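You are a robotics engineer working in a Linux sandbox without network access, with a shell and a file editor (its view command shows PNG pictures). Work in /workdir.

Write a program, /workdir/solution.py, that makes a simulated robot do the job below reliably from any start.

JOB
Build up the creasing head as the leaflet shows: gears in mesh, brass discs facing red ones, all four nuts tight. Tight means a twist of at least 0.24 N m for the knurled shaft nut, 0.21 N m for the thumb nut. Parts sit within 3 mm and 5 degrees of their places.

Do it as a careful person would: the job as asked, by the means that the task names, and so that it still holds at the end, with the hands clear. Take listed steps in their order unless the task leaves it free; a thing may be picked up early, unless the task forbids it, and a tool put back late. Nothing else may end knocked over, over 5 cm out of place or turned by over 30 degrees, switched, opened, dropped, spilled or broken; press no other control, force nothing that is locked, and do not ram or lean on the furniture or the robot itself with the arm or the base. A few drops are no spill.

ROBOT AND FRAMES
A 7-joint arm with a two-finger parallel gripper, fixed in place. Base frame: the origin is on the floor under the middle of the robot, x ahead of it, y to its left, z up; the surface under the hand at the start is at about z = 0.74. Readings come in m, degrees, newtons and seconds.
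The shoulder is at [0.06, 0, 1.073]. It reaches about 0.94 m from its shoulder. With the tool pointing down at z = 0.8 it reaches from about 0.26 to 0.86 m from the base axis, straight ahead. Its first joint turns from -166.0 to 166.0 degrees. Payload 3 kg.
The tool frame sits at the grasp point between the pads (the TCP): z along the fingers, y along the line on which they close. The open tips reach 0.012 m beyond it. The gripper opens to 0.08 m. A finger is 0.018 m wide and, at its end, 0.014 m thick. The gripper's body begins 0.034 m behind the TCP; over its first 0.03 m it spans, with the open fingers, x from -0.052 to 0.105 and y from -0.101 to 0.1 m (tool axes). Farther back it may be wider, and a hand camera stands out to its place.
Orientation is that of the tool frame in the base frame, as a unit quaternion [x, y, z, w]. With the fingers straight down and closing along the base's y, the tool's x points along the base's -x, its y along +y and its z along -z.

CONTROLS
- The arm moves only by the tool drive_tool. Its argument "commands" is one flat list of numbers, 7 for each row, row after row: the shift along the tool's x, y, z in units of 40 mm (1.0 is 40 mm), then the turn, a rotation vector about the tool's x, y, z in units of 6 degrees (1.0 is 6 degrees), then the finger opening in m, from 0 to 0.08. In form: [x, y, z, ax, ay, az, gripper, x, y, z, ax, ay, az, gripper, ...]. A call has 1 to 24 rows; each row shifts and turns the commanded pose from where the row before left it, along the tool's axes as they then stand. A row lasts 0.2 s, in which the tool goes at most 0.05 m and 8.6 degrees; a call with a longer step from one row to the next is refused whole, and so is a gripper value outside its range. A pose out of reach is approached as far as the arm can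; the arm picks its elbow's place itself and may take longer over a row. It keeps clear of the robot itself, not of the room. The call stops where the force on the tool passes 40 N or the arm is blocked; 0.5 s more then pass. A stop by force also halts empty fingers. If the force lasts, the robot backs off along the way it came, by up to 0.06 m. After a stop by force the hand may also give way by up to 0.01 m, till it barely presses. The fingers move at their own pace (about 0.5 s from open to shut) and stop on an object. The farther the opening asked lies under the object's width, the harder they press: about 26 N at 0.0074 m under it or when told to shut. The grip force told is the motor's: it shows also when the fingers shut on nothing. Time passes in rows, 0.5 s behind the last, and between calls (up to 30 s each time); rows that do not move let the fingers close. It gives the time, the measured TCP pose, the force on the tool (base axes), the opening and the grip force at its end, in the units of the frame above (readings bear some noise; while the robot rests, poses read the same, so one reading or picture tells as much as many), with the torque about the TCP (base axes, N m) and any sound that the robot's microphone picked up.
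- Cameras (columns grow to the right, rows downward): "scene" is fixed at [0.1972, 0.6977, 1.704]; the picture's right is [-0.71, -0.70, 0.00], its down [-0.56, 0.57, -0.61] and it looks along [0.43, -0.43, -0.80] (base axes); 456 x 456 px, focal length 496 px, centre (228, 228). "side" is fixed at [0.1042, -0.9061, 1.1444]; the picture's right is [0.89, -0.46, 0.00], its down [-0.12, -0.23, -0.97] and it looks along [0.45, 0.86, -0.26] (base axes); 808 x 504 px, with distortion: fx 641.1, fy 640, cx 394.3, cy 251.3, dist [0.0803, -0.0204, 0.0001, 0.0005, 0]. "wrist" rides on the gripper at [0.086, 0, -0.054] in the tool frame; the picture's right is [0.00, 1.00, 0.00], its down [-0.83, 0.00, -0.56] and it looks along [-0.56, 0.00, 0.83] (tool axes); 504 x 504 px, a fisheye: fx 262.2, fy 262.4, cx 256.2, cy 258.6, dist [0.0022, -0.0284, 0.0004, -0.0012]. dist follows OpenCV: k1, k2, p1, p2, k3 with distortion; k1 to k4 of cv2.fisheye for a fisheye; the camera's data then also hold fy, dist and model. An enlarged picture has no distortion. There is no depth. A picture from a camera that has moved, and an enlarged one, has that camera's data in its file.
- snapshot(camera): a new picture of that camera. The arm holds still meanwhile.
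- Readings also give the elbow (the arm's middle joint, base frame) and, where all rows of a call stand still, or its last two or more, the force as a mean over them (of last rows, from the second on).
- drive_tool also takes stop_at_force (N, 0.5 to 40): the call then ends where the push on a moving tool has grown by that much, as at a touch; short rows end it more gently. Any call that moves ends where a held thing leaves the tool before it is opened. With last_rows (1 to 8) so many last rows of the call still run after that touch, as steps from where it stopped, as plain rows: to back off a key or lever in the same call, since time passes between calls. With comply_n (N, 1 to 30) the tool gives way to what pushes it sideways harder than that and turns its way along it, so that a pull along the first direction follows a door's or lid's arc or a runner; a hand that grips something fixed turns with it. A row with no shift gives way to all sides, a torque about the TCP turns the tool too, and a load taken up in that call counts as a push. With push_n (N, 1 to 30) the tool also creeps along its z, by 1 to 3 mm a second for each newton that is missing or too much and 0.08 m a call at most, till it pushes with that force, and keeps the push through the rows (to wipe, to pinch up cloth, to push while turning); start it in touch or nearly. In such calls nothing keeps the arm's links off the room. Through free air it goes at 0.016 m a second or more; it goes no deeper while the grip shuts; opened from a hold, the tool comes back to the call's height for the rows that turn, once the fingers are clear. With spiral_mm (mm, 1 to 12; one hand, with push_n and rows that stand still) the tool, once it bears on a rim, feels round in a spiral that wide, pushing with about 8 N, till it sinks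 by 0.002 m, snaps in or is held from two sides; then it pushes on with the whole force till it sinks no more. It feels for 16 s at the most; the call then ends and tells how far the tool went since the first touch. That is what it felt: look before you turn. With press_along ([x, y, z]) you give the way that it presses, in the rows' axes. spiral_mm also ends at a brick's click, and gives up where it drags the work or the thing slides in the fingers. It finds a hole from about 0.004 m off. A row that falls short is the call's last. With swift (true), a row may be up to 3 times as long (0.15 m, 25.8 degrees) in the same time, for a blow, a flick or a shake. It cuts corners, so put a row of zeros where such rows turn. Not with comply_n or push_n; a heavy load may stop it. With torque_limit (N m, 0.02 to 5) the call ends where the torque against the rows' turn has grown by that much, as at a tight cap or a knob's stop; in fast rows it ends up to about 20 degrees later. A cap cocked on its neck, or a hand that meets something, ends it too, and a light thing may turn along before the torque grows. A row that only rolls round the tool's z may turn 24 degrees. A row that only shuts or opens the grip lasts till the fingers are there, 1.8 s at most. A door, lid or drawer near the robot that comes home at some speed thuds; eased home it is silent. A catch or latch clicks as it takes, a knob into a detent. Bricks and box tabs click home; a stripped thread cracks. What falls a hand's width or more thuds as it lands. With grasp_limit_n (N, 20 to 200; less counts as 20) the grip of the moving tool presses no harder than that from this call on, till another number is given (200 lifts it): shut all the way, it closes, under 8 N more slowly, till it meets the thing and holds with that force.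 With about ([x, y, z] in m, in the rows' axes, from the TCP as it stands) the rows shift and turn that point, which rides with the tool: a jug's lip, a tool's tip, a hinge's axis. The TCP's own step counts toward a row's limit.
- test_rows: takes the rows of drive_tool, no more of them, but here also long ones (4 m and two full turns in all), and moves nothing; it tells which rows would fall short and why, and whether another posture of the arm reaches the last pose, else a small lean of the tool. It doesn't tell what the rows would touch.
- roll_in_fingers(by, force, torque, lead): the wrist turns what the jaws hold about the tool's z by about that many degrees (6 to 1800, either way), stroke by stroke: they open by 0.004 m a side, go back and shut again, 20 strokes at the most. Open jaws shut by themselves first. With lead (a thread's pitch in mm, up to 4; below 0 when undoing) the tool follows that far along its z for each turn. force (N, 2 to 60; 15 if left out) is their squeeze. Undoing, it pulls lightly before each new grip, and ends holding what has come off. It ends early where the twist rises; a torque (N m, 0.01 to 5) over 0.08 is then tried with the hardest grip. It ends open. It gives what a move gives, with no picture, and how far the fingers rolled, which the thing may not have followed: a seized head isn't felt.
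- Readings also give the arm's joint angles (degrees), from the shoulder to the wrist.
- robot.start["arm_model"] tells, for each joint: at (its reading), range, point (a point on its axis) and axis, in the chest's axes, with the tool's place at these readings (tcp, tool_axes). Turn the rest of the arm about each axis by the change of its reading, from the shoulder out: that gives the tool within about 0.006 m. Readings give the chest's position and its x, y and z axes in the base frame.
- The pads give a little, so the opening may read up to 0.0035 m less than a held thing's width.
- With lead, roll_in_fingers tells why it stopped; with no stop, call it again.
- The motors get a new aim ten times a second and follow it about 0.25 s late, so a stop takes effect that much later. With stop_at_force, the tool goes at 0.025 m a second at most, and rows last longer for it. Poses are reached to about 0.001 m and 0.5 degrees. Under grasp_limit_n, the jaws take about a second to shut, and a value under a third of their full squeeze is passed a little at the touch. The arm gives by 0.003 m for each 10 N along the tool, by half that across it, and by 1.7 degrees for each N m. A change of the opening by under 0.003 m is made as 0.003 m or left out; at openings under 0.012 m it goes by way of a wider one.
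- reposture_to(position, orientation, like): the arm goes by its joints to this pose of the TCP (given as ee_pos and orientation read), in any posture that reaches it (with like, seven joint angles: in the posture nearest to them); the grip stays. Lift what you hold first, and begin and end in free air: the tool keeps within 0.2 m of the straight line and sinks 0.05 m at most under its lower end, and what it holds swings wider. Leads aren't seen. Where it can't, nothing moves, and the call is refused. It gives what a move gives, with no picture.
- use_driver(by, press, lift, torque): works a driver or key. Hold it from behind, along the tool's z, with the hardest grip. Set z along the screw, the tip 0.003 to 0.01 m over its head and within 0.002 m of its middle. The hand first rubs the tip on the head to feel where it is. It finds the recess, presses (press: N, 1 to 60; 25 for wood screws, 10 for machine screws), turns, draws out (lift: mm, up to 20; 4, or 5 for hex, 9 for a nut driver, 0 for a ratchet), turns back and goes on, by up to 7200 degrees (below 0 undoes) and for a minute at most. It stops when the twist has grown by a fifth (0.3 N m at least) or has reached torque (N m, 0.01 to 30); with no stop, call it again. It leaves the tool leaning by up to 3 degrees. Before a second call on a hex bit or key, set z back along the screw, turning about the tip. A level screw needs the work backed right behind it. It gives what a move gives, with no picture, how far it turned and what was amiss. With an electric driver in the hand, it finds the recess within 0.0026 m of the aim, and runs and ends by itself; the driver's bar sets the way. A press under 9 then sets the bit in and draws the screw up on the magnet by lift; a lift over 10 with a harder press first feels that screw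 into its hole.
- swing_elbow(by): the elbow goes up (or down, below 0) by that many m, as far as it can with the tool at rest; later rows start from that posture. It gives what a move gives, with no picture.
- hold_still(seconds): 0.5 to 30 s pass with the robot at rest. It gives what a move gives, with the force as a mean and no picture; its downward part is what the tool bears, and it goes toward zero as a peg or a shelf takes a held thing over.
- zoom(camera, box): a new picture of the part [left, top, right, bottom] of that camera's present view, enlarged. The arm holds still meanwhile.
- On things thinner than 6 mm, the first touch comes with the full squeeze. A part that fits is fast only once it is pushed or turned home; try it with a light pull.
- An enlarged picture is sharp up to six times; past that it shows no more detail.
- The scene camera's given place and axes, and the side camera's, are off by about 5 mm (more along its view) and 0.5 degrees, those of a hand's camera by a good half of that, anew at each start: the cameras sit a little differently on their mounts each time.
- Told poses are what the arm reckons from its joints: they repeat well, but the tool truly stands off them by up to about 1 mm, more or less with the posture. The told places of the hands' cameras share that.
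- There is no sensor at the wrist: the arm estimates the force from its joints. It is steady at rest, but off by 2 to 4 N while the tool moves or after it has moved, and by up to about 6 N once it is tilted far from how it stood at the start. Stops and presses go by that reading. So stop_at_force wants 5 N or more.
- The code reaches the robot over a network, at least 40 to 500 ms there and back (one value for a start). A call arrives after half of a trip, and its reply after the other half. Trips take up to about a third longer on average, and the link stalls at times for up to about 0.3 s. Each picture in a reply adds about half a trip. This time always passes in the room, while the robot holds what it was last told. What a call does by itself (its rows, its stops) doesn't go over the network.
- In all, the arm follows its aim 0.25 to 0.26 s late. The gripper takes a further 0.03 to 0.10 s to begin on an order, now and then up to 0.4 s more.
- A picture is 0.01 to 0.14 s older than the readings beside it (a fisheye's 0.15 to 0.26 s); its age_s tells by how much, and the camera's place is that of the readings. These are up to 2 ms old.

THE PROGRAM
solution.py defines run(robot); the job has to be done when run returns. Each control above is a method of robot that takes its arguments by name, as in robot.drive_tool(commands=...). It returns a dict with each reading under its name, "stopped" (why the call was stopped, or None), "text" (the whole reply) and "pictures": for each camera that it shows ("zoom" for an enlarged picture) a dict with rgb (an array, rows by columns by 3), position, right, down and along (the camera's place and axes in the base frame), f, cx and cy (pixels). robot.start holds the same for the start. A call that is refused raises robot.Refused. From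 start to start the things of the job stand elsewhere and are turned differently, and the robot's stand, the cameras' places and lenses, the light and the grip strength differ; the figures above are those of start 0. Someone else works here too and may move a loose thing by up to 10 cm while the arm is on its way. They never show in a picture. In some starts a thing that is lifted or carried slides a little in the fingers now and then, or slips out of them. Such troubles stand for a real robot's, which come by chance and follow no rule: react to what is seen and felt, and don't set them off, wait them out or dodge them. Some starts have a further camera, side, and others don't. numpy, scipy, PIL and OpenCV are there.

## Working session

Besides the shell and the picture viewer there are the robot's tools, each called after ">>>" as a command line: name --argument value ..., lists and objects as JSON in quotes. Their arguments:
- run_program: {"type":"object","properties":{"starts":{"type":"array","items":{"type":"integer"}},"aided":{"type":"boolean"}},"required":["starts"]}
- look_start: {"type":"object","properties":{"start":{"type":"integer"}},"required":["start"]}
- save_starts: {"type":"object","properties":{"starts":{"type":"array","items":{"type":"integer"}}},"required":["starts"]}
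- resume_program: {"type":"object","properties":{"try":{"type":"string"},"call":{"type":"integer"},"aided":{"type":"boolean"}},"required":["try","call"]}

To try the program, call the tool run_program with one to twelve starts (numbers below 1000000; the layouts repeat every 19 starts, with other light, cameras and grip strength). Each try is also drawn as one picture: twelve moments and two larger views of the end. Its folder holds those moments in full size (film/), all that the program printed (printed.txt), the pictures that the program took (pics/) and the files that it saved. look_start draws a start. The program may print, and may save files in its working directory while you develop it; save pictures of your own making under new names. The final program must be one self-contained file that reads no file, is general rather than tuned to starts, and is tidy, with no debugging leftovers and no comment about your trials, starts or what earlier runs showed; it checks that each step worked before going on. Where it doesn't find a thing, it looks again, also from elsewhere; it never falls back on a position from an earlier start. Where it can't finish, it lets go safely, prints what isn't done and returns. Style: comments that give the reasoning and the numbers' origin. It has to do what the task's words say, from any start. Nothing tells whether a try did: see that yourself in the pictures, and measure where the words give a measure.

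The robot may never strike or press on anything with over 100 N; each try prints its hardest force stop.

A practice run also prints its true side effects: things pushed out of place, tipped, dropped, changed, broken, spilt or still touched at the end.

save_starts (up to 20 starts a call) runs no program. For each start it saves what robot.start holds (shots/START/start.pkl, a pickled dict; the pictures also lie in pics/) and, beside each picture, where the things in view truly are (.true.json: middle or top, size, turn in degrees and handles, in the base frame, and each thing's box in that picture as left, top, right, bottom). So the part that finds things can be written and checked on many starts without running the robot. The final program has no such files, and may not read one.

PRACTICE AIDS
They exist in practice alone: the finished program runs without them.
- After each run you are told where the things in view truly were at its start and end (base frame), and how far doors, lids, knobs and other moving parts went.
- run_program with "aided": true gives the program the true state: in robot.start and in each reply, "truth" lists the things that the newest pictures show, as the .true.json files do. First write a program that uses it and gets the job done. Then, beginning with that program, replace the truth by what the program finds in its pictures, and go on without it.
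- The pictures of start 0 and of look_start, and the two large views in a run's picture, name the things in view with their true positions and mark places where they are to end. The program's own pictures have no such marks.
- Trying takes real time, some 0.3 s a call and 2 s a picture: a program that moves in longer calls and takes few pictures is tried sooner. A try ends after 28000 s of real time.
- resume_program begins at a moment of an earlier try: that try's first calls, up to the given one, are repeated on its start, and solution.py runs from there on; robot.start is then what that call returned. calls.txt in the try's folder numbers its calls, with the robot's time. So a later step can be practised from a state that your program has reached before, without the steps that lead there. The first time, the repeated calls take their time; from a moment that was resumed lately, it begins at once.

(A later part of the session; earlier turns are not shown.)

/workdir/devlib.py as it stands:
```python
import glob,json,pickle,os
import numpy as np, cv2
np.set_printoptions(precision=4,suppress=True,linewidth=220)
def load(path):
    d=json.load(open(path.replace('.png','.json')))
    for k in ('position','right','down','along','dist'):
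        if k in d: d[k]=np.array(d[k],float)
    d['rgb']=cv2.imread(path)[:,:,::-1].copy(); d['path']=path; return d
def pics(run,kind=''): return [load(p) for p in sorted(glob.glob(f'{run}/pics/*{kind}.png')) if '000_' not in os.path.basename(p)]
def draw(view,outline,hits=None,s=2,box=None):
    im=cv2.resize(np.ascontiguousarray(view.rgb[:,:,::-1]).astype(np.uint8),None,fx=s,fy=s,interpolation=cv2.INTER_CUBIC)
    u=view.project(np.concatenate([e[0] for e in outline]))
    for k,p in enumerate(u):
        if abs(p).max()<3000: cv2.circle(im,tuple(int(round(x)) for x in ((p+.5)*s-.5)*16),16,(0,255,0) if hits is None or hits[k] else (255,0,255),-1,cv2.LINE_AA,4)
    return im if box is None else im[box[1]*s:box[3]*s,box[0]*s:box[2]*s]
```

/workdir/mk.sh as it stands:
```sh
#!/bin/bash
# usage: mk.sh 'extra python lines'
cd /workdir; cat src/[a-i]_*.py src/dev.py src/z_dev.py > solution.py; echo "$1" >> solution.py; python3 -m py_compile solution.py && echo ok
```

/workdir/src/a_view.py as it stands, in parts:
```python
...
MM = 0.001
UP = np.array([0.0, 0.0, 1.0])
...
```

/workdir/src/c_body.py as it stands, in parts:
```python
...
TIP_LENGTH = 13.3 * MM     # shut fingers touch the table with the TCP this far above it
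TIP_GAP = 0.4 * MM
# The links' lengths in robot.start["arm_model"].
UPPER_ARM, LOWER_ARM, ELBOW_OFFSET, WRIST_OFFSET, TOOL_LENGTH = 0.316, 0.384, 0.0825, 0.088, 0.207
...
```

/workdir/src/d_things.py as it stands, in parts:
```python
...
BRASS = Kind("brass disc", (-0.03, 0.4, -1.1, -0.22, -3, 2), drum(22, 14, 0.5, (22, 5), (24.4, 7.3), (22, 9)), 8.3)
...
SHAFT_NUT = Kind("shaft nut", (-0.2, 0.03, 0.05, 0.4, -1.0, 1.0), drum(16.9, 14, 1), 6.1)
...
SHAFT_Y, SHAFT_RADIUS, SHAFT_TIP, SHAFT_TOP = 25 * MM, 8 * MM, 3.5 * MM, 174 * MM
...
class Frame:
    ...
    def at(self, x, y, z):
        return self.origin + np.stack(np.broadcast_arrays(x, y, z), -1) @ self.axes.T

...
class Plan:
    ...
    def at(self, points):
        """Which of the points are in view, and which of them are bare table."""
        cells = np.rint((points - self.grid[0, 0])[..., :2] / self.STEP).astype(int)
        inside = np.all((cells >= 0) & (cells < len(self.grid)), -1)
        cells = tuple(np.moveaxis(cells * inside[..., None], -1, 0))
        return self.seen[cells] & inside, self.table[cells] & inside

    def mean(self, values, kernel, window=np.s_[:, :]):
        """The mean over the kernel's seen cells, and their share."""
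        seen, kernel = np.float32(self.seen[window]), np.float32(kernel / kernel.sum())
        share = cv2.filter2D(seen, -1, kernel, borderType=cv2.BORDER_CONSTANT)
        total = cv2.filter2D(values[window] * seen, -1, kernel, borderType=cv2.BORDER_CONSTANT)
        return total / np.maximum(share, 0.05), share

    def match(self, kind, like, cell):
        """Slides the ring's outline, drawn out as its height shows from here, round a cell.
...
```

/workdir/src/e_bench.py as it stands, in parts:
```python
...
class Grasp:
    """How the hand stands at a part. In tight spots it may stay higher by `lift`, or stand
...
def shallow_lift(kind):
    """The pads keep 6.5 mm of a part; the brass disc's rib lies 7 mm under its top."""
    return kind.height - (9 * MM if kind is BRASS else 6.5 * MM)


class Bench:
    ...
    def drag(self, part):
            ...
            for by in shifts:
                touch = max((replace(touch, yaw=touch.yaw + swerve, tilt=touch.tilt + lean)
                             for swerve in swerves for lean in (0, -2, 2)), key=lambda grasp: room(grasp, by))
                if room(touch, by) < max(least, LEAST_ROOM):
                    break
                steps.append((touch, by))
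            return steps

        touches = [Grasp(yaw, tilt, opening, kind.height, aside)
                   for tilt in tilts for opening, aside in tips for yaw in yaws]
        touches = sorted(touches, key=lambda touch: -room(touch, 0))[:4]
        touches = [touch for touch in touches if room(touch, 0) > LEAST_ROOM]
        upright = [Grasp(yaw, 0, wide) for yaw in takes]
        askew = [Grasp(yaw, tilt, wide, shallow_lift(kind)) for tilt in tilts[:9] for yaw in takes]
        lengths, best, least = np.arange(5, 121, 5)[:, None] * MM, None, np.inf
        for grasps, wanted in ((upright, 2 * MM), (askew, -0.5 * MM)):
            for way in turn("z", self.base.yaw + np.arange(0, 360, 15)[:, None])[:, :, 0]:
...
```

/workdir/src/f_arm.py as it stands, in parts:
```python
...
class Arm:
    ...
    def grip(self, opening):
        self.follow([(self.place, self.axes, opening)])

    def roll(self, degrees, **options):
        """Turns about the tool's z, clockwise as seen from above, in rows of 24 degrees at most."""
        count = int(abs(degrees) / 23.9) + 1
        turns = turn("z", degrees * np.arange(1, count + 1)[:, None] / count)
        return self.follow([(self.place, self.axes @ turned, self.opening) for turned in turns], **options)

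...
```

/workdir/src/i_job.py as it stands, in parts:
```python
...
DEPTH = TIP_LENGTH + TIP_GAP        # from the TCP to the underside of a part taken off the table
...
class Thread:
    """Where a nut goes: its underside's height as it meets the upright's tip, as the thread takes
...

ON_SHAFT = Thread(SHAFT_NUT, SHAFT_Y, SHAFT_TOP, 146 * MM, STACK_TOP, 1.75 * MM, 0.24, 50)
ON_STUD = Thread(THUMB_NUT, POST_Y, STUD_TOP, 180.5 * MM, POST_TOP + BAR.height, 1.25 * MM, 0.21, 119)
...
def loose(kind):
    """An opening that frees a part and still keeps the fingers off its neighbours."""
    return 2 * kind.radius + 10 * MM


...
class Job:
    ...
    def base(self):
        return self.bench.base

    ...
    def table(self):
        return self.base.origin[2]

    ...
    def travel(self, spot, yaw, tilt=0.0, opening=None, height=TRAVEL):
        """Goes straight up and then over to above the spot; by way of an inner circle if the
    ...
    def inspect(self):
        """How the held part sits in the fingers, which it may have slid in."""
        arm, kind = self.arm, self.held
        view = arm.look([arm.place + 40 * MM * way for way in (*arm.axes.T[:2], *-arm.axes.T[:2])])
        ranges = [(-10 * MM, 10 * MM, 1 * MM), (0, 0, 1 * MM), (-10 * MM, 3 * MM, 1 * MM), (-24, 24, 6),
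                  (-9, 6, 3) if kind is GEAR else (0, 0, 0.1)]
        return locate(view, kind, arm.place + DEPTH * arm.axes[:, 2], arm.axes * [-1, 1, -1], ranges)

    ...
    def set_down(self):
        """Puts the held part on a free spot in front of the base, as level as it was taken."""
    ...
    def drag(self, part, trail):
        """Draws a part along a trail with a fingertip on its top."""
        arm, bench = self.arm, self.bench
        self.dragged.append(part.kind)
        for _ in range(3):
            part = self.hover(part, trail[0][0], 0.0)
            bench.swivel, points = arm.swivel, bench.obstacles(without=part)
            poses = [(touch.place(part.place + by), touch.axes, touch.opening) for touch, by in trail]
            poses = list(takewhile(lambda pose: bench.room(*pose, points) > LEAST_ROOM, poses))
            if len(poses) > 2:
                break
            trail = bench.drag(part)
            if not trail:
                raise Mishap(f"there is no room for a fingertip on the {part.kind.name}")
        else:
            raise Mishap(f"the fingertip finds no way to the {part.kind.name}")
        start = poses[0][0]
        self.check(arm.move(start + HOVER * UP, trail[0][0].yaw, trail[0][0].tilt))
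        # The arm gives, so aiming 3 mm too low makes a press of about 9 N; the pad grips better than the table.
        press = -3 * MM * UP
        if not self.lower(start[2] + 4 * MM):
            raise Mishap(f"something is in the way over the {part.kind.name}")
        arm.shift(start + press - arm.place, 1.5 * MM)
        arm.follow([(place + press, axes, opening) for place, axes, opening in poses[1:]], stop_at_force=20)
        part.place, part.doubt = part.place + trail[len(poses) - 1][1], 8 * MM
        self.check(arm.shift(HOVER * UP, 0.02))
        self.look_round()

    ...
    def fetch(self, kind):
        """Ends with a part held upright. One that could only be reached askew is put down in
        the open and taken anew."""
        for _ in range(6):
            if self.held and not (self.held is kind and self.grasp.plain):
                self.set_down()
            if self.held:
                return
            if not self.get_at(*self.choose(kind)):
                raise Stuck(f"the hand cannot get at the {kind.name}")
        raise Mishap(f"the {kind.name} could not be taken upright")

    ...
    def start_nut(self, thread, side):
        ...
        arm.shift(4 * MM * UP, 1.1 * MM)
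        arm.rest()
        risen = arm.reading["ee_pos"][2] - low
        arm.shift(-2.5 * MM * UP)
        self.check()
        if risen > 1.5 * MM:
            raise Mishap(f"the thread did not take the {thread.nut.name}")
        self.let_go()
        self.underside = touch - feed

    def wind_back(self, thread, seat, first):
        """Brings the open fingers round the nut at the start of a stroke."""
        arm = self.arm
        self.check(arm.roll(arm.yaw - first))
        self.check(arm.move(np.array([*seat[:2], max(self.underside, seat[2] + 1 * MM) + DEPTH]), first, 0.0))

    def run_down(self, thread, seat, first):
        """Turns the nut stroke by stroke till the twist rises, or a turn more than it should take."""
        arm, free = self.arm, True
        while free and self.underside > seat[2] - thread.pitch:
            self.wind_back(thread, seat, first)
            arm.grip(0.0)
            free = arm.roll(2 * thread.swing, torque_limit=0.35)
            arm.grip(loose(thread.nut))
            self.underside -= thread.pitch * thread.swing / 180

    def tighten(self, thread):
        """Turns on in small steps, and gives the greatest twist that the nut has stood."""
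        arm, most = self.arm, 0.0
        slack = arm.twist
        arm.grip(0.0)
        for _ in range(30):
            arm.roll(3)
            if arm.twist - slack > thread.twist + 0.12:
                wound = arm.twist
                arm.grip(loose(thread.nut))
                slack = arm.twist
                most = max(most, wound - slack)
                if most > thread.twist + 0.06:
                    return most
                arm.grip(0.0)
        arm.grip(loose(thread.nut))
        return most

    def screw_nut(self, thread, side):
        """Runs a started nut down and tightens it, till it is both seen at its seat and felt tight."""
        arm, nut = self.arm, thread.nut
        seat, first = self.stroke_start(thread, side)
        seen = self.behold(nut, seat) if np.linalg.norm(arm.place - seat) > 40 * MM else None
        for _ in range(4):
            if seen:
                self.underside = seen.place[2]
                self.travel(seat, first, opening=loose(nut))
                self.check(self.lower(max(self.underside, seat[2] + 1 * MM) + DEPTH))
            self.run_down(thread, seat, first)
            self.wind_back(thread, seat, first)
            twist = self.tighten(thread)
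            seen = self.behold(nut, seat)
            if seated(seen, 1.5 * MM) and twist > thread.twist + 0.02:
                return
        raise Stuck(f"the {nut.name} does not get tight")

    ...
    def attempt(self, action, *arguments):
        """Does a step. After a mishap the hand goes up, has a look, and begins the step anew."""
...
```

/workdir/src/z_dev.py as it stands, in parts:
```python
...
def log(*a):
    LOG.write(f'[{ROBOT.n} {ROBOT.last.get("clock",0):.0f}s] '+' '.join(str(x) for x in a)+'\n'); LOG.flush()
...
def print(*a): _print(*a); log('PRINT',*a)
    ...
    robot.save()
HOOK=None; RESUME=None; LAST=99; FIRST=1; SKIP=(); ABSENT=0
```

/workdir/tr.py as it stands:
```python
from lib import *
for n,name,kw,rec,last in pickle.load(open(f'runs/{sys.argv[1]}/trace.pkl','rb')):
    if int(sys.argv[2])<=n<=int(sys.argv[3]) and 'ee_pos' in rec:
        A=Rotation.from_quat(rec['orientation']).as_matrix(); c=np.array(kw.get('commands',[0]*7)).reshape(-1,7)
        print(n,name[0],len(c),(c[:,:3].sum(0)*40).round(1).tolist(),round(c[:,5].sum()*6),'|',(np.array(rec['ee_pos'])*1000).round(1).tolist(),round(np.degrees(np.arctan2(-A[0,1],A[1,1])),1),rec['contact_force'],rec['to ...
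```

```bash
cd /workdir && cat > tw.py <<'EOF'
from lib import *
import re
for run in sys.argv[1:]:
    T={n:(name,kw,rec) for n,name,kw,rec,last in pickle.load(open(f'runs/{run}/trace.pkl','rb'))}
    L=open(f'runs/{run}/log.txt').read().splitlines()
    for a,b in zip(L,L[1:]):
        if '] run_down' in a and '] tighten' in b:
            i,j=(int(re.match(r'\[(\d+)',x)[1]) for x in (a,b))
            print(run,b.split()[3],'last stroke',T[i-1][2]['torque'][2],(T[i-1][2]['stopped'] or '')[:0],'|',' '.join(f"{T[k][2]['torque'][2]:.2f}"+('' if abs(T[k][1]['commands'][5]-0.5)<0.01 else 'o' if T[k][1]['commands'][6] else 'c') for k in range(i+1,j+1)))
EOF
python3 tw.py 024_start18 024_start10 024_start7; grep -c "" runs/024_start7/trace.txt; python3 tr.py 024_start7 234 240; grep -n "40 N\|force on the tool" runs/024_start7/trace.txt | cut -c1-400 | head
```

```text
024_start18 0.37 last stroke 0.0  | -0.11o -0.09o -0.07c -0.09 -0.10 -0.07 -0.09 -0.02 -0.02 -0.05 -0.03 -0.05 -0.05 0.01 0.03 -0.03 -0.01 0.03 0.04 0.00 -0.01 0.08 0.16 0.10 0.20 0.30 0.04o 0.06c 0.36 0.59 0.22o
024_start18 0.00 last stroke 0.1  | -0.08o 0.05o 0.05c 0.17 0.15 0.18 0.14 0.07 0.13 0.11 0.07 0.09 0.12 0.10 0.14 0.10 0.11 0.18 0.18 0.15 0.24 0.16 0.18 0.09 0.08 0.13 0.12 0.13 0.05 0.06 0.18 0.13 0.12 0.13o
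024_start18 0.44 last stroke 0.38  | 0.09o 0.08o 0.11c 0.29 0.32 0.24 0.09 0.19 0.18 0.60 0.16o
024_start18 0.40 last stroke 0.03  | -0.06o -0.03o -0.04c 0.04 -0.04 0.01 0.11 0.10 0.21 0.21 0.23 0.28 0.32 0.09o 0.10c 0.37 0.45 0.05o
024_start18 0.55 last stroke 0.01  | 0.00o 0.02o 0.03c 0.07 0.14 0.21 0.16 0.15 0.24 0.42 0.22o 0.25c 0.41 0.36 0.32 0.12 0.02 0.35 0.45 0.42 0.51 0.54 0.56 0.01o
024_start10 0.41 last stroke -0.07  | 0.07o 0.02o -0.04c -0.14 0.05 0.07 -0.12 -0.11 0.01 0.08 -0.05 -0.08 -0.05 -0.02 -0.01 -0.05 0.12 0.09 0.10 -0.01 0.01 0.09 -0.03 0.22 0.20 0.10 0.09 0.20 0.55 0.14o
024_start10 0.51 last stroke -0.07  | 0.03o 0.08o 0.08c 0.12 0.17 -0.06 0.08 0.12 0.05 0.02 -0.05 0.11 0.11 0.08 -0.02 0.07 0.17 0.12 0.06 -0.10 0.04 0.12 0.00 0.21 0.11 0.31 0.34 0.48 -0.03o
024_start10 0.45 last stroke -0.06  | -0.06o 0.04o 0.07c 0.14 0.11 0.18 0.22 0.18 0.28 0.46 0.23o 0.07c 0.28 0.32 0.43 0.47 0.38 0.48 0.56 0.11o
024_start10 0.30 last stroke 0.02  | 0.11o 0.08o 0.06c 0.00 -0.11 -0.05 -0.05 -0.09 0.20 0.22 0.18 0.15 0.47 0.17o
024_start7 0.42 last stroke 0.09  | 0.10o 0.11o 0.02c 0.49 0.07o
024_start7 0.36 last stroke 0.06  | -0.01o -0.03o -0.12c 0.06 0.23 0.47 0.11o
024_start7 0.43 last stroke 0.02  | -0.07o -0.07o -0.07c -0.05 -0.03 0.05 0.11 0.14 0.22 0.11 0.04 0.19 0.24 0.17 0.19 0.43 0.00o
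024_start7 0.00 last stroke -0.09  | 0.14o 0.14o 0.12c 0.08 -0.02 -0.02 0.12 0.19 0.20 0.24 0.32 0.23 0.23 0.24 0.12 0.14 0.14 0.16 0.08 0.30 0.42 0.46 0.41 0.35 0.26 0.11 0.31 0.25 0.19 0.13 0.20 0.34 0.39 -0.08o
024_start7 0.42 last stroke 0.05  | 0.09o 0.09o 0.16c 0.48 0.06o
897
235 d 1 [0.2, -0.0, 0.2] 0 | [514.8, 144.8, 798.1] 90.2 [-0.3, -0.5, 0.5] 0.02 0.0441 
236 d 12 [0.0, 0.0, 45.0] 0 | [515.0, 144.8, 752.4] 90.2 [-0.2, -0.2, 1.4] -0.01 0.0441 
237 d 1 [0.0, 0.0, 0.0] 0 | [513.6, 144.8, 752.6] 90.2 [-0.6, -1.2, 0.6] 0.08 0.039 in row 1: the force on the tool 
238 d 1 [0.0, 0.0, 0.0] 0 | [513.7, 144.8, 752.5] 90.2 [-0.4, -1.1, 0.6] 0.07 0.0438 
239 d 6 [0.3, 0.3, -226.5] 0 | [513.1, 145.1, 978.9] 90.1 [-1.5, -0.9, -0.9] 0.04 0.0438 
240 d 1 [0.0, 0.0, 0.0] 0 | [513.3, 145.3, 979.0] 90.2 [-1.4, -1.1, -0.6] 0.03 0.0798 
20:20 [55] drive_tool {'commands': 14, 'stop_at_force': 7} 36.8 [0.5146, 0.0554, 0.7523] [1.0, -0.004, -0.004, -0.001] [-1.1, -1.2, 1.5] [0.17, -0.05, 0.07] 0.0 16.6 [18.2, 26.8, -8.1, 141.7, 17.3, 12.8, -185.5] stopped in row 11: the force on the tool changed by as much as was asked; the commanded pose now lies on the row's line, as far along as the tool got {'stopped in row 11': "the force on th
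21:21 [56] drive_tool {'commands': 7, 'stop_at_force': 7} 38.1 [0.5146, 0.0554, 0.7527] [1.0, -0.004, -0.004, -0.001] [-0.8, -0.9, 0.6] [0.11, -0.02, 0.06] 0.0 16.9 [18.1, 26.7, -8.0, 141.7, 17.2, 12.8, -185.4] stopped in row 4: the force on the tool changed by as much as was asked; the commanded pose now lies on the row's line, as far along as the tool got {'stopped in row 4': "the force on the t
237:237 [536] drive_tool {'commands': 1} 389.6 [0.5136, 0.1448, 0.7526] [0.708, -0.706, 0.0, 0.001] [-0.6, -1.2, 0.6] [0.13, 0.01, 0.08] 0.039 0.1 [4.6, 28.4, 9.7, 138.4, -19.3, 14.4, -58.2] stopped in row 1: the force on the tool passed its limit at 40 N (the readings are from after the stop); the commanded pose is now the measured one {'mean force': [-1.53, -1.42, 5.03], 'stops so far': '1, the 
238:238 [537] drive_tool {'commands': 1} 390.6 [0.5137, 0.1448, 0.7525] [0.708, -0.706, 0.0, 0.001] [-0.4, -1.1, 0.6] [0.13, 0.03, 0.07] 0.0438 0.0 [4.6, 28.4, 9.7, 138.4, -19.3, 14.4, -58.2] None {'mean force': [-0.42, -1.12, 0.56], 'stops so far': '1, the hardest at 40 N'}
239:239 [539] drive_tool {'commands': 6} 392.4 [0.5131, 0.1451, 0.9789] [0.708, -0.707, 0.001, 0.001] [-1.5, -0.9, -0.9] [0.18, -0.13, 0.04] 0.0438 0.1 [-4.0, -5.3, 21.7, 139.2, 2.6, 45.8, -74.3] None {'stops so far': '1, the hardest at 40 N'}
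240:240 [540] drive_tool {'commands': 1} 393.4 [0.5133, 0.1453, 0.979] [0.708, -0.706, 0.001, 0.001] [-1.4, -1.1, -0.6] [0.21, -0.14, 0.03] 0.0798 0.0 [-4.0, -5.2, 21.7, 139.1, 2.6, 45.8, -74.3] None {'mean force': [-1.35, -1.19, -0.6], 'stops so far': '1, the hardest at 40 N'}
242:242 [545] drive_tool {'commands': 1} 396.1 [0.5155, 0.1443, 0.9788] [0.708, -0.706, 0.001, 0.001] [-1.8, -0.5, 0.3] [0.14, -0.14, 0.1] 0.0438 0.1 [-4.1, -4.9, 21.6, 138.8, 2.4, 45.8, -74.3] None {'stops so far': '1, the hardest at 40 N'}
243:243 [546] drive_tool {'commands': 6} 397.8 [0.5153, 0.1442, 0.798] [0.708, -0.706, 0.001, 0.0] [0.0, -0.4, 1.1] [0.09, 0.05, 0.11] 0.0438 0.1 [0.1, 21.1, 15.0, 140.4, -16.2, 19.9, -60.8] None {'stops so far': '1, the hardest at 40 N'}
245:245 [551] drive_tool {'commands': 1} 399.9 [0.5151, 0.1444, 0.7978] [-0.706, 0.708, 0.003, -0.002] [-0.3, -0.4, 0.6] [0.12, 0.07, 0.12] 0.0438 0.0 [-0.3, 21.2, 15.3, 140.2, -15.6, 20.3, -61.0] None {'stops so far': '1, the hardest at 40 N'}
246:246 [553] drive_tool {'commands': 12, 'stop_at_force': 7} 402.9 [0.515, 0.1447, 0.7523] [-0.706, 0.708, 0.002, -0.001] [-0.9, -1.8, 2.0] [0.15, -0.03, 0.13] 0.0438 0.1 [3.4, 28.6, 10.8, 138.0, -19.9, 14.9, -57.7] None {'stops so far': '1, the hardest at 40 N'}
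```

```bash
cd /workdir && cat > ed.py <<'EOF'
class F:
    def __init__(s,p): s.p='/workdir/src/'+p; s.s=open(s.p).read()
    def __enter__(s): return s
    def __exit__(s,t,*a):
        if t is None: open(s.p,'w').write(s.s)
    def sub(s,a,b,all=False):
        assert s.s.count(a)>=1,('missing',a)
        assert all or s.s.count(a)==1,('ambiguous',a)
        s.s=s.s.replace(a,b)
    def between(s,a,b,new):
        i=s.s.index(a); j=s.s.index(b,i) if b else len(s.s)
        s.s=s.s[:i]+new+s.s[j:]
EOF
python3 - <<'EOF'
from ed import F
with F('c_body.py') as f:
    f.sub("TIP_GAP = 0.4 * MM\n","TIP_GAP = 1.2 * MM         # kept over the table, as poses are reached to about 1 mm\n")
with F('e_bench.py') as f:
    f.sub('''    """The pads keep 6.5 mm of a part; the brass disc's rib lies 7 mm under its top."""
    return kind.height - (9 * MM if kind is BRASS else 6.5 * MM)''','''    """The pads keep 6 mm of a part; the brass disc's rib lies 7 mm under its top."""
    return kind.height - TIP_GAP - (8.6 * MM if kind is BRASS else 6 * MM)''')
    f.sub("Grasp(yaw, tilt, opening, kind.height, aside)","Grasp(yaw, tilt, opening, kind.height - TIP_GAP, aside)")
with F('i_job.py') as f:
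    f.sub('''        # The arm gives, so aiming 3 mm too low makes a press of about 9 N; the pad grips better than the table.
        press = -3 * MM * UP
''','''        # The arm gives, so aiming 4.5 mm too low makes a press of about 12 N; the pad grips better than the table.
        press = -4.5 * MM * UP
''')
    f.sub("ON_SHAFT = Thread(SHAFT_NUT, SHAFT_Y, SHAFT_TOP, 146 * MM,","ON_SHAFT = Thread(SHAFT_NUT, SHAFT_Y, SHAFT_TOP, 146 * MM,")
    f.sub("        self.underside = touch - feed\n","        self.underside = low - offset[2]\n")
    f.sub("max(self.underside, seat[2] + 1 * MM) + DEPTH","max(self.underside, seat[2]) + DEPTH",all=True)
    f.between("    def run_down(","    def screw_nut(",'''    def run_down(self, thread, seat, first):
        """Turns the nut stroke by stroke till the twist rises near its seat; farther up, a rise is
        only the reading's noise. Gives up 3 mm after it should have got there."""
        arm = self.arm
        while self.underside > seat[2] - 3 * MM:
            self.wind_back(thread, seat, first)
            arm.grip(0.0)
            free = arm.roll(2 * thread.swing, torque_limit=0.3)
            arm.grip(loose(thread.nut))
            self.underside -= thread.pitch * thread.swing / 180
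            if not free and self.underside < seat[2] + 1.5 * MM:
                return

    def tighten(self, thread):
        """Turns on by 90 degrees, so that the pads end up sliding round the nut, and gives the
        twist that it has stood. One reading is unsure by up to 0.08 N m, so this is the best mean
        of three, less what the open hand reads; and a rise in the last steps does not count."""
        arm = self.arm

        def twists(steps):
            return [(arm.roll(3), arm.twist)[1] for _ in range(steps)]

        slack = [arm.twist] + twists(1)
        arm.grip(0.0)
        wound = twists(30)
        arm.grip(loose(thread.nut))
        slack += [arm.twist] + twists(2)
        return np.convolve(wound[:-6], np.ones(3) / 3, "valid").max() - np.mean(slack)

''')
    f.sub('''        for _ in range(4):
            if seen:''','''        for _ in range(6):
            if seen:''')
with F('z_dev.py') as f:
    f.sub("HOOK=None;",'''def juggle(job,kinds,n):
    for k in range(n):
        kind=kinds[k%len(kinds)]
        def once():
            job.fetch(kind); job.travel(job.base.at(-0.1,0,0),job.base.yaw+90); job.inspect(); job.set_down()
        try: job.attempt(once)
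        except Stuck as e: print('STUCK',e); break
HOOK=None;''')
EOF
./mk.sh 'LAST=0
def HOOK(job): juggle(job,[YELLOW,YELLOW,GREEN],12)'
```

```text
ok
```

>>> run_program --starts '[7,10,0,26,29,19]'

```text
start 7: the program ran to its end; ended at 238 s after 147 calls; force stops 0; side effects: none; picture: runs/025_start7/film.png
truly, at the start (base frame, m): drive gear middle [0.519, 0.346, 0.746], turned -38.0 degrees; short blue spacer middle [0.704, -0.284, 0.746], turned 88.0 degrees; brass creasing disc middle [0.746, 0.251, 0.747], turned 36.0 degrees; long yellow spacer middle [0.768, 0.185, 0.754], turned 2.0 degrees; brass creasing disc middle [0.551, 0.465, 0.747], turned -136.0 degrees; medium green spacer middle [0.425, -0.178, 0.75], turned -126.0 degrees; brass creasing disc middle [0.573, 0.197, 0.747], turned -35.0 degrees; drive gear middle [0.73, 0.541, 0.746], turned 158.0 degrees; short blue spacer middle [0.696, -0.127, 0.746], turned -81.0 degrees; red grooved disc middle [0.547, -0.145, 0.747], turned 59.0 degrees; long yellow spacer middle [0.745, 0.34, 0.754], turned 93.0 degrees; red grooved disc middle [0.571, -0.228, 0.747], turned 41.0 degrees; medium green spacer middle [0.679, 0.282, 0.75], turned -113.0 degrees; red grooved disc middle [0.815, -0.206, 0.747], turned -71.0 degrees; bridge bar middle [0.489, -0.03, 0.746], turned -29.0 degrees; knurled shaft nut middle [0.749, -0.124, 0.747], turned 82.0 degrees
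truly, at the end (base frame, m): drive gear middle [0.519, 0.346, 0.746], turned -38.0 degrees; short blue spacer middle [0.704, -0.284, 0.746], turned 88.0 degrees; brass creasing disc middle [0.746, 0.251, 0.747], turned 36.0 degrees; long yellow spacer middle [0.768, 0.185, 0.754], turned 2.0 degrees; brass creasing disc middle [0.551, 0.465, 0.747], turned -136.0 degrees; medium green spacer middle [0.425, -0.178, 0.75], turned -126.0 degrees; brass creasing disc middle [0.573, 0.197, 0.747], turned -35.0 degrees; drive gear middle [0.73, 0.541, 0.746], turned 158.0 degrees; short blue spacer middle [0.696, -0.127, 0.746], turned -81.0 degrees; red grooved disc middle [0.547, -0.145, 0.747], turned 59.0 degrees; long yellow spacer middle [0.518, 0.135, 0.754], turned 38.0 degrees; red grooved disc middle [0.571, -0.228, 0.747], turned 41.0 degrees; medium green spacer middle [0.44, 0.086, 0.75], turned -112.0 degrees; red grooved disc middle [0.815, -0.206, 0.747], turned -71.0 degrees; bridge bar middle [0.489, -0.03, 0.746], turned -29.0 degrees; knurled shaft nut middle [0.749, -0.124, 0.747], turned 82.0 degrees
Trying again: the long yellow spacer slipped out of the fingers.
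Trying again: the long yellow spacer slipped out of the fingers.
Trying again: the long yellow spacer is not where it was seen.
Trying again: the long yellow spacer is not where it was seen.
Trying again: the long yellow spacer is not where it was seen.
Trying again: the long yellow spacer is not where it was seen.
Trying again: the long yellow spacer is not where it was seen.
Trying again: the long yellow spacer is not where it was seen.
Trying again: the long yellow spacer is not where it was seen.
Trying again: the long yellow spacer is not where it was seen.
Trying again: the long yellow spacer is not where it was seen.
STUCK too many attempts went wrong
done 1 sim 238s real 331s

start 10: the program ran to its end; ended at 301 s after 156 calls; force stops 0; side effects: none; picture: runs/025_start10/film.png
truly, at the start (base frame, m): drive gear middle [0.713, 0.367, 0.746], turned 153.0 degrees; short blue spacer middle [0.561, -0.289, 0.746], turned 105.0 degrees; brass creasing disc middle [0.637, 0.088, 0.747], turned -82.0 degrees; long yellow spacer middle [0.722, -0.251, 0.754], turned -134.0 degrees; brass creasing disc middle [0.431, 0.166, 0.747], turned -43.0 degrees; medium green spacer middle [0.573, -0.346, 0.75], turned -14.0 degrees; brass creasing disc middle [0.822, 0.102, 0.747], turned -145.0 degrees; drive gear middle [0.6, -0.113, 0.746], turned 64.0 degrees; short blue spacer middle [0.746, -0.512, 0.746], turned -76.0 degrees; red grooved disc middle [0.657, -0.394, 0.747], turned -111.0 degrees; long yellow spacer middle [0.747, 0.144, 0.754], turned 64.0 degrees; red grooved disc middle [0.854, -0.162, 0.747], turned 67.0 degrees; medium green spacer middle [0.842, 0.361, 0.75], turned 10.0 degrees; red grooved disc middle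 [0.64, -0.25, 0.747], turned -18.0 degrees; bridge bar middle [0.498, -0.133, 0.746], turned 84.0 degrees; knurled shaft nut middle [0.82, -0.25, 0.747], turned -94.0 degrees
truly, at the end (base frame, m): drive gear middle [0.713, 0.367, 0.746], turned 153.0 degrees; short blue spacer middle [0.561, -0.289, 0.746], turned 105.0 degrees; brass creasing disc middle [0.637, 0.088, 0.747], turned -82.0 degrees; long yellow spacer middle [0.722, -0.251, 0.754], turned -134.0 degrees; brass creasing disc middle [0.431, 0.166, 0.747], turned -43.0 degrees; medium green spacer middle [0.565, -0.2, 0.75], turned -15.0 degrees; brass creasing disc middle [0.822, 0.102, 0.747], turned -145.0 degrees; drive gear middle [0.6, -0.113, 0.746], turned 64.0 degrees; short blue spacer middle [0.746, -0.512, 0.746], turned -76.0 degrees; red grooved disc middle [0.657, -0.394, 0.747], turned -111.0 degrees; long yellow spacer middle [0.6, 0.034, 0.754], turned 100.0 degrees; red grooved disc middle [0.854, -0.162, 0.747], turned 67.0 degrees; medium green spacer middle [0.842, 0.361, 0.75], turned 10.0 degrees; red grooved disc middle [0.64, -0.25, 0.747], turned -18.0 degrees; bridge bar middle [0.498, -0.133, 0.746], turned 84.0 degrees; knurled shaft nut middle [0.82, -0.25, 0.747], turned -94.0 degrees
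Trying again: the long yellow spacer is not where it was seen.
Trying again: the long yellow spacer slipped out of the fingers.
Trying again: the long yellow spacer is not where it was seen.
Trying again: the long yellow spacer is not where it was seen.
Trying again: the long yellow spacer is not where it was seen.
Trying again: the long yellow spacer is not where it was seen.
Trying again: the long yellow spacer is not where it was seen.
Trying again: the long yellow spacer is not where it was seen.
Trying again: the long yellow spacer is not where it was seen.
Trying again: the long yellow spacer is not where it was seen.
Trying again: the long yellow spacer is not where it was seen.
STUCK too many attempts went wrong
done 1 sim 300s real 365s

start 0: the program ran to its end; ended at 386 s after 212 calls; force stops 0; side effects: none; picture: runs/025_start0/film.png
truly, at the start (base frame, m): drive gear middle [0.447, 0.356, 0.746], turned 47.0 degrees; short blue spacer middle [0.628, -0.256, 0.746], turned -30.0 degrees; brass creasing disc middle [0.493, 0.491, 0.747], turned -161.0 degrees; long yellow spacer middle [0.598, -0.153, 0.754], turned -48.0 degrees; brass creasing disc middle [0.633, 0.392, 0.747], turned -79.0 degrees; medium green spacer middle [0.56, -0.229, 0.75], turned -115.0 degrees; brass creasing disc middle [0.645, 0.288, 0.747], turned 107.0 degrees; drive gear middle [0.584, 0.173, 0.746], turned 38.0 degrees; short blue spacer middle [0.793, -0.018, 0.746], turned -140.0 degrees; red grooved disc middle [0.737, 0.089, 0.747], turned -109.0 degrees; long yellow spacer middle [0.685, -0.099, 0.754], turned 12.0 degrees; red grooved disc middle [0.873, 0.054, 0.747], turned -152.0 degrees; medium green spacer middle [0.734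, 0.386, 0.75], turned -113.0 degrees; red grooved disc middle [0.843, -0.097, 0.747], turned 29.0 degrees; bridge bar middle [0.471, 0.045, 0.746], turned -4.0 degrees; knurled shaft nut middle [0.81, -0.331, 0.747], turned 18.0 degrees
truly, at the end (base frame, m): drive gear middle [0.447, 0.356, 0.746], turned 47.0 degrees; short blue spacer middle [0.628, -0.256, 0.746], turned -30.0 degrees; brass creasing disc middle [0.493, 0.491, 0.747], turned -161.0 degrees; long yellow spacer middle [0.515, 0.114, 0.754], turned -45.0 degrees; brass creasing disc middle [0.633, 0.392, 0.747], turned -79.0 degrees; medium green spacer middle [0.516, -0.035, 0.75], turned -114.0 degrees; brass creasing disc middle [0.645, 0.288, 0.747], turned 107.0 degrees; drive gear middle [0.584, 0.173, 0.746], turned 38.0 degrees; short blue spacer middle [0.793, -0.018, 0.746], turned -140.0 degrees; red grooved disc middle [0.737, 0.089, 0.747], turned -109.0 degrees; long yellow spacer middle [0.685, -0.099, 0.754], turned 12.0 degrees; red grooved disc middle [0.873, 0.054, 0.747], turned -152.0 degrees; medium green spacer middle [0.734, 0.386, 0.75], turned -113.0 degrees; red grooved disc middle [0.843, -0.097, 0.747], turned 29.0 degrees; bridge bar middle [0.471, 0.045, 0.746], turned -4.0 degrees; knurled shaft nut middle [0.81, -0.331, 0.747], turned 18.0 degrees
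done 1 sim 386s real 542s

start 26: the program ran to its end; ended at 356 s after 220 calls; force stops 0; side effects: none; picture: runs/025_start26/film.png
truly, at the start (base frame, m): drive gear middle [0.519, 0.346, 0.746], turned -38.0 degrees; short blue spacer middle [0.704, -0.284, 0.746], turned 88.0 degrees; brass creasing disc middle [0.746, 0.251, 0.747], turned 36.0 degrees; long yellow spacer middle [0.768, 0.185, 0.754], turned 2.0 degrees; brass creasing disc middle [0.551, 0.465, 0.747], turned -136.0 degrees; medium green spacer middle [0.425, -0.178, 0.75], turned -126.0 degrees; brass creasing disc middle [0.573, 0.197, 0.747], turned -35.0 degrees; drive gear middle [0.73, 0.541, 0.746], turned 158.0 degrees; short blue spacer middle [0.696, -0.127, 0.746], turned -81.0 degrees; red grooved disc middle [0.547, -0.145, 0.747], turned 59.0 degrees; long yellow spacer middle [0.745, 0.34, 0.754], turned 93.0 degrees; red grooved disc middle [0.571, -0.228, 0.747], turned 41.0 degrees; medium green spacer middle [0.679, 0.282, 0.75], turned -113.0 degrees; red grooved disc middle [0.815, -0.206, 0.747], turned -71.0 degrees; bridge bar middle [0.489, -0.03, 0.746], turned -29.0 degrees; knurled shaft nut middle [0.749, -0.124, 0.747], turned 82.0 degrees
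truly, at the end (base frame, m): drive gear middle [0.519, 0.346, 0.746], turned -38.0 degrees; short blue spacer middle [0.704, -0.284, 0.746], turned 88.0 degrees; brass creasing disc middle [0.746, 0.251, 0.747], turned 36.0 degrees; long yellow spacer middle [0.768, 0.185, 0.754], turned 2.0 degrees; brass creasing disc middle [0.551, 0.465, 0.747], turned -136.0 degrees; medium green spacer middle [0.454, 0.083, 0.75], turned -105.0 degrees; brass creasing disc middle [0.573, 0.197, 0.747], turned -35.0 degrees; drive gear middle [0.73, 0.541, 0.746], turned 158.0 degrees; short blue spacer middle [0.696, -0.127, 0.746], turned -81.0 degrees; red grooved disc middle [0.547, -0.145, 0.747], turned 59.0 degrees; long yellow spacer middle [0.516, 0.054, 0.754], turned 94.0 degrees; red grooved disc middle [0.571, -0.228, 0.747], turned 41.0 degrees; medium green spacer middle [0.515, 0.146, 0.75], turned -112.0 degrees; red grooved disc middle [0.815, -0.206, 0.747], turned -71.0 degrees; bridge bar middle [0.489, -0.03, 0.746], turned -29.0 degrees; knurled shaft nut middle [0.749, -0.124, 0.747], turned 82.0 degrees
Trying again: the medium green spacer slipped out of the fingers.
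done 1 sim 356s real 462s

start 29: the program ran to its end; ended at 363 s after 222 calls; force stops 0; side effects: none; picture: runs/025_start29/film.png
truly, at the start (base frame, m): drive gear middle [0.713, 0.367, 0.746], turned 153.0 degrees; short blue spacer middle [0.561, -0.289, 0.746], turned 105.0 degrees; brass creasing disc middle [0.637, 0.088, 0.747], turned -82.0 degrees; long yellow spacer middle [0.722, -0.251, 0.754], turned -134.0 degrees; brass creasing disc middle [0.431, 0.166, 0.747], turned -43.0 degrees; medium green spacer middle [0.573, -0.346, 0.75], turned -14.0 degrees; brass creasing disc middle [0.822, 0.102, 0.747], turned -145.0 degrees; drive gear middle [0.6, -0.113, 0.746], turned 64.0 degrees; short blue spacer middle [0.746, -0.512, 0.746], turned -76.0 degrees; red grooved disc middle [0.657, -0.394, 0.747], turned -111.0 degrees; long yellow spacer middle [0.747, 0.144, 0.754], turned 64.0 degrees; red grooved disc middle [0.854, -0.162, 0.747], turned 67.0 degrees; medium green spacer middle [0.842, 0.361, 0.75], turned 10.0 degrees; red grooved disc middle [0.64, -0.25, 0.747], turned -18.0 degrees; bridge bar middle [0.498, -0.133, 0.746], turned 84.0 degrees; knurled shaft nut middle [0.82, -0.25, 0.747], turned -94.0 degrees
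truly, at the end (base frame, m): drive gear middle [0.713, 0.367, 0.746], turned 153.0 degrees; short blue spacer middle [0.561, -0.289, 0.746], turned 105.0 degrees; brass creasing disc middle [0.637, 0.088, 0.747], turned -82.0 degrees; long yellow spacer middle [0.722, -0.251, 0.754], turned -134.0 degrees; brass creasing disc middle [0.431, 0.166, 0.747], turned -43.0 degrees; medium green spacer middle [0.461, 0.027, 0.75], turned -15.0 degrees; brass creasing disc middle [0.822, 0.102, 0.747], turned -145.0 degrees; drive gear middle [0.6, -0.113, 0.746], turned 64.0 degrees; short blue spacer middle [0.746, -0.512, 0.746], turned -76.0 degrees; red grooved disc middle [0.657, -0.394, 0.747], turned -111.0 degrees; long yellow spacer middle [0.416, -0.14, 0.754], turned 96.0 degrees; red grooved disc middle [0.854, -0.162, 0.747], turned 67.0 degrees; medium green spacer middle [0.842, 0.361, 0.75], turned 10.0 degrees; red grooved disc middle [0.64, -0.25, 0.747], turned -18.0 degrees; bridge bar middle [0.498, -0.133, 0.746], turned 84.0 degrees; knurled shaft nut middle [0.82, -0.25, 0.747], turned -94.0 degrees
Trying again: the long yellow spacer slipped out of the fingers.
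done 1 sim 363s real 515s

start 19: the program ran to its end; ended at 384 s after 235 calls; force stops 0; side effects: none; picture: runs/025_start19/film.png
truly, at the start (base frame, m): drive gear middle [0.447, 0.356, 0.746], turned 47.0 degrees; short blue spacer middle [0.628, -0.255, 0.746], turned -30.0 degrees; brass creasing disc middle [0.493, 0.491, 0.747], turned -161.0 degrees; long yellow spacer middle [0.598, -0.153, 0.754], turned -48.0 degrees; brass creasing disc middle [0.633, 0.392, 0.747], turned -79.0 degrees; medium green spacer middle [0.56, -0.229, 0.75], turned -115.0 degrees; brass creasing disc middle [0.645, 0.288, 0.747], turned 107.0 degrees; drive gear middle [0.584, 0.173, 0.746], turned 38.0 degrees; short blue spacer middle [0.793, -0.018, 0.746], turned -140.0 degrees; red grooved disc middle [0.737, 0.089, 0.747], turned -109.0 degrees; long yellow spacer middle [0.685, -0.098, 0.754], turned 12.0 degrees; red grooved disc middle [0.873, 0.054, 0.747], turned -152.0 degrees; medium green spacer middle [0.734, 0.386, 0.75], turned -113.0 degrees; red grooved disc middle [0.843, -0.097, 0.747], turned 29.0 degrees; bridge bar middle [0.471, 0.045, 0.746], turned -4.0 degrees; knurled shaft nut middle [0.81, -0.331, 0.747], turned 18.0 degrees
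truly, at the end (base frame, m): drive gear middle [0.447, 0.356, 0.746], turned 47.0 degrees; short blue spacer middle [0.628, -0.255, 0.746], turned -30.0 degrees; brass creasing disc middle [0.493, 0.491, 0.747], turned -161.0 degrees; long yellow spacer middle [0.518, 0.113, 0.754], turned -34.0 degrees; brass creasing disc middle [0.633, 0.392, 0.747], turned -79.0 degrees; medium green spacer middle [0.516, -0.034, 0.75], turned -113.0 degrees; brass creasing disc middle [0.645, 0.288, 0.747], turned 107.0 degrees; drive gear middle [0.584, 0.173, 0.746], turned 38.0 degrees; short blue spacer middle [0.793, -0.018, 0.746], turned -140.0 degrees; red grooved disc middle [0.737, 0.089, 0.747], turned -109.0 degrees; long yellow spacer middle [0.685, -0.098, 0.754], turned 12.0 degrees; red grooved disc middle [0.873, 0.054, 0.747], turned -152.0 degrees; medium green spacer middle [0.734, 0.386, 0.75], turned -113.0 degrees; red grooved disc middle [0.843, -0.097, 0.747], turned 29.0 degrees; bridge bar middle [0.471, 0.045, 0.746], turned -4.0 degrees; knurled shaft nut middle [0.81, -0.331, 0.747], turned 18.0 degrees
Trying again: the long yellow spacer is not where it was seen.
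done 1 sim 384s real 517s
```

```bash
cd /workdir && grep -A12 "slipped" runs/025_start7/log.txt | cut -c1-140 | head -40; grep -B3 -A8 "slipped" runs/025_start10/log.txt | cut -c1-140; ls runs/025_start7/fits | tail -4;  ls runs/025_start10/fits | tail -4; cat fits.py
```

```text
[31 66s] PRINT Trying again: the long yellow spacer slipped out of the fingers.
[34 68s] choose long yellow spacer at [95.1, 299.7] doubt 3.0 yaw 90 tilt 0 op 44 lift 0 aside 0 room 5.0
[38 73s]    hover long yellow spacer share 0.70 [-0.4, -3.9, -0.1] [0.0, 0.0]
[41 79s] take width 0.0273 grip 24.0 z 0.7529 F [-1.  -1.1  0.5] swivel -10
[41 79s] get_at long yellow spacer yaw 90 tilt 0 op 44 lift 0 aside 0 room 5.0
[44 83s]    inspect long yellow spacer share 0.90 [0.0, 0.2, 0.4] [-0.0, -0.0]
[50 93s] set_down [-145.0, 5.0] z 0.7522
[50 93s] choose long yellow spacer at [-145.0, 5.0] doubt 8.0 yaw 90 tilt 0 op 44 lift 0 aside 0 room 5.0
[54 100s]    hover long yellow spacer share 0.74 [-0.2, -5.4, -0.1] [-0.0, -0.0]
[57 105s] take width 0.0273 grip 24.1 z 0.7522 F [-0.9  0.2  0.6] swivel -5
[57 105s] get_at long yellow spacer yaw 90 tilt 0 op 44 lift 0 aside 0 room 5.0
[60 108s]    inspect long yellow spacer share 0.91 [-0.1, 0.3, 1.0] [0.0, -0.0]
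[65 118s] set_down [-160.0, 95.0] z 0.7526
--
[89 156s] PRINT Trying again: the long yellow spacer slipped out of the fingers.
[92 159s] choose long yellow spacer at [-144.0, 86.1] doubt 4.0 yaw 90 tilt 0 op 44 lift 0 aside 0 room 5.0
[95 162s]    hover long yellow spacer share 0.36 [-1.9, -6.6, -0.0] [-0.0, 0.0]
[95 162s] PRINT Trying again: the long yellow spacer is not where it was seen.
[98 166s] choose long yellow spacer at [-143.6, 85.0] doubt 3.9 yaw 90 tilt 0 op 44 lift 0 aside 0 room 5.0
[101 171s]    hover long yellow spacer share 0.26 [-1.8, -6.2, -0.0] [-0.0, -0.0]
[101 171s] PRINT Trying again: the long yellow spacer is not where it was seen.
[104 174s] choose long yellow spacer at [-143.3, 85.7] doubt 3.9 yaw 90 tilt 0 op 44 lift 0 aside 0 room 5.0
[107 179s]    hover long yellow spacer share 0.27 [-2.3, -5.9, -0.0] [-0.0, 0.0]
[107 179s] PRINT Trying again: the long yellow spacer is not where it was seen.
[110 183s] choose long yellow spacer at [-143.9, 85.8] doubt 4.0 yaw 90 tilt 0 op 44 lift 0 aside 0 room 5.0
[113 187s]    hover long yellow spacer share 0.33 [-1.7, -6.7, -0.0] [-0.0, 0.0]
[113 187s] PRINT Trying again: the long yellow spacer is not where it was seen.
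[94 190s]    hover long yellow spacer share 0.76 [0.3, -4.3, -0.0] [-0.0, 0.0]
[97 197s] take width 0.0273 grip 37.5 z 0.7529 F [0.  0.8 2.5] swivel 1
[97 197s] get_at long yellow spacer yaw 90 tilt 0 op 44 lift 0 aside 0 room 5.0
[98 198s] PRINT Trying again: the long yellow spacer slipped out of the fingers.
[101 201s] choose long yellow spacer at [-109.5, 135.5] doubt 4.6 yaw 98 tilt 0 op 44 lift 0 aside 0 room 5.1
[104 207s]    hover long yellow spacer share 0.28 [2.6, -6.7, -0.0] [0.0, 0.0]
[104 207s] PRINT Trying again: the long yellow spacer is not where it was seen.
[107 212s] choose long yellow spacer at [-108.8, 135.4] doubt 4.3 yaw 98 tilt 0 op 44 lift 0 aside 0 room 5.1
[110 218s]    hover long yellow spacer share 0.28 [2.1, -6.9, -0.0] [0.0, 0.0]
[110 218s] PRINT Trying again: the long yellow spacer is not where it was seen.
[113 223s] choose long yellow spacer at [-110.1, 134.6] doubt 4.2 yaw 98 tilt 0 op 44 lift 0 aside 0 room 5.1
[116 229s]    hover long yellow spacer share 0.29 [2.6, -6.6, 0.0] [-0.0, 0.0]
0125_hover.pkl
0131_hover.pkl
0137_hover.pkl
0143_hover.pkl
0134_hover.pkl
0140_hover.pkl
0146_hover.pkl
0152_hover.pkl
from lib import *
run=sys.argv[1]; ims=[]
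for n in sys.argv[2:]:
    d=getfit(glob.glob(f'runs/{run}/fits/{int(n):04d}_*')[0]); ims+=[crop(d,overlay=False,gain=1.3),crop(d,gain=1.3)]
mont(ims,'v/a.png',4)
```

```bash
cd /workdir && python3 fits.py 025_start7 95 54 && cp v/a.png v/b.png && python3 fits.py 025_start10 104 94 && python3 -c "
import cv2,numpy as np
cv2.imwrite('v/a.png',np.vstack([cv2.imread('v/b.png'),cv2.imread('v/a.png')]))"
```

```text
(no output)
```

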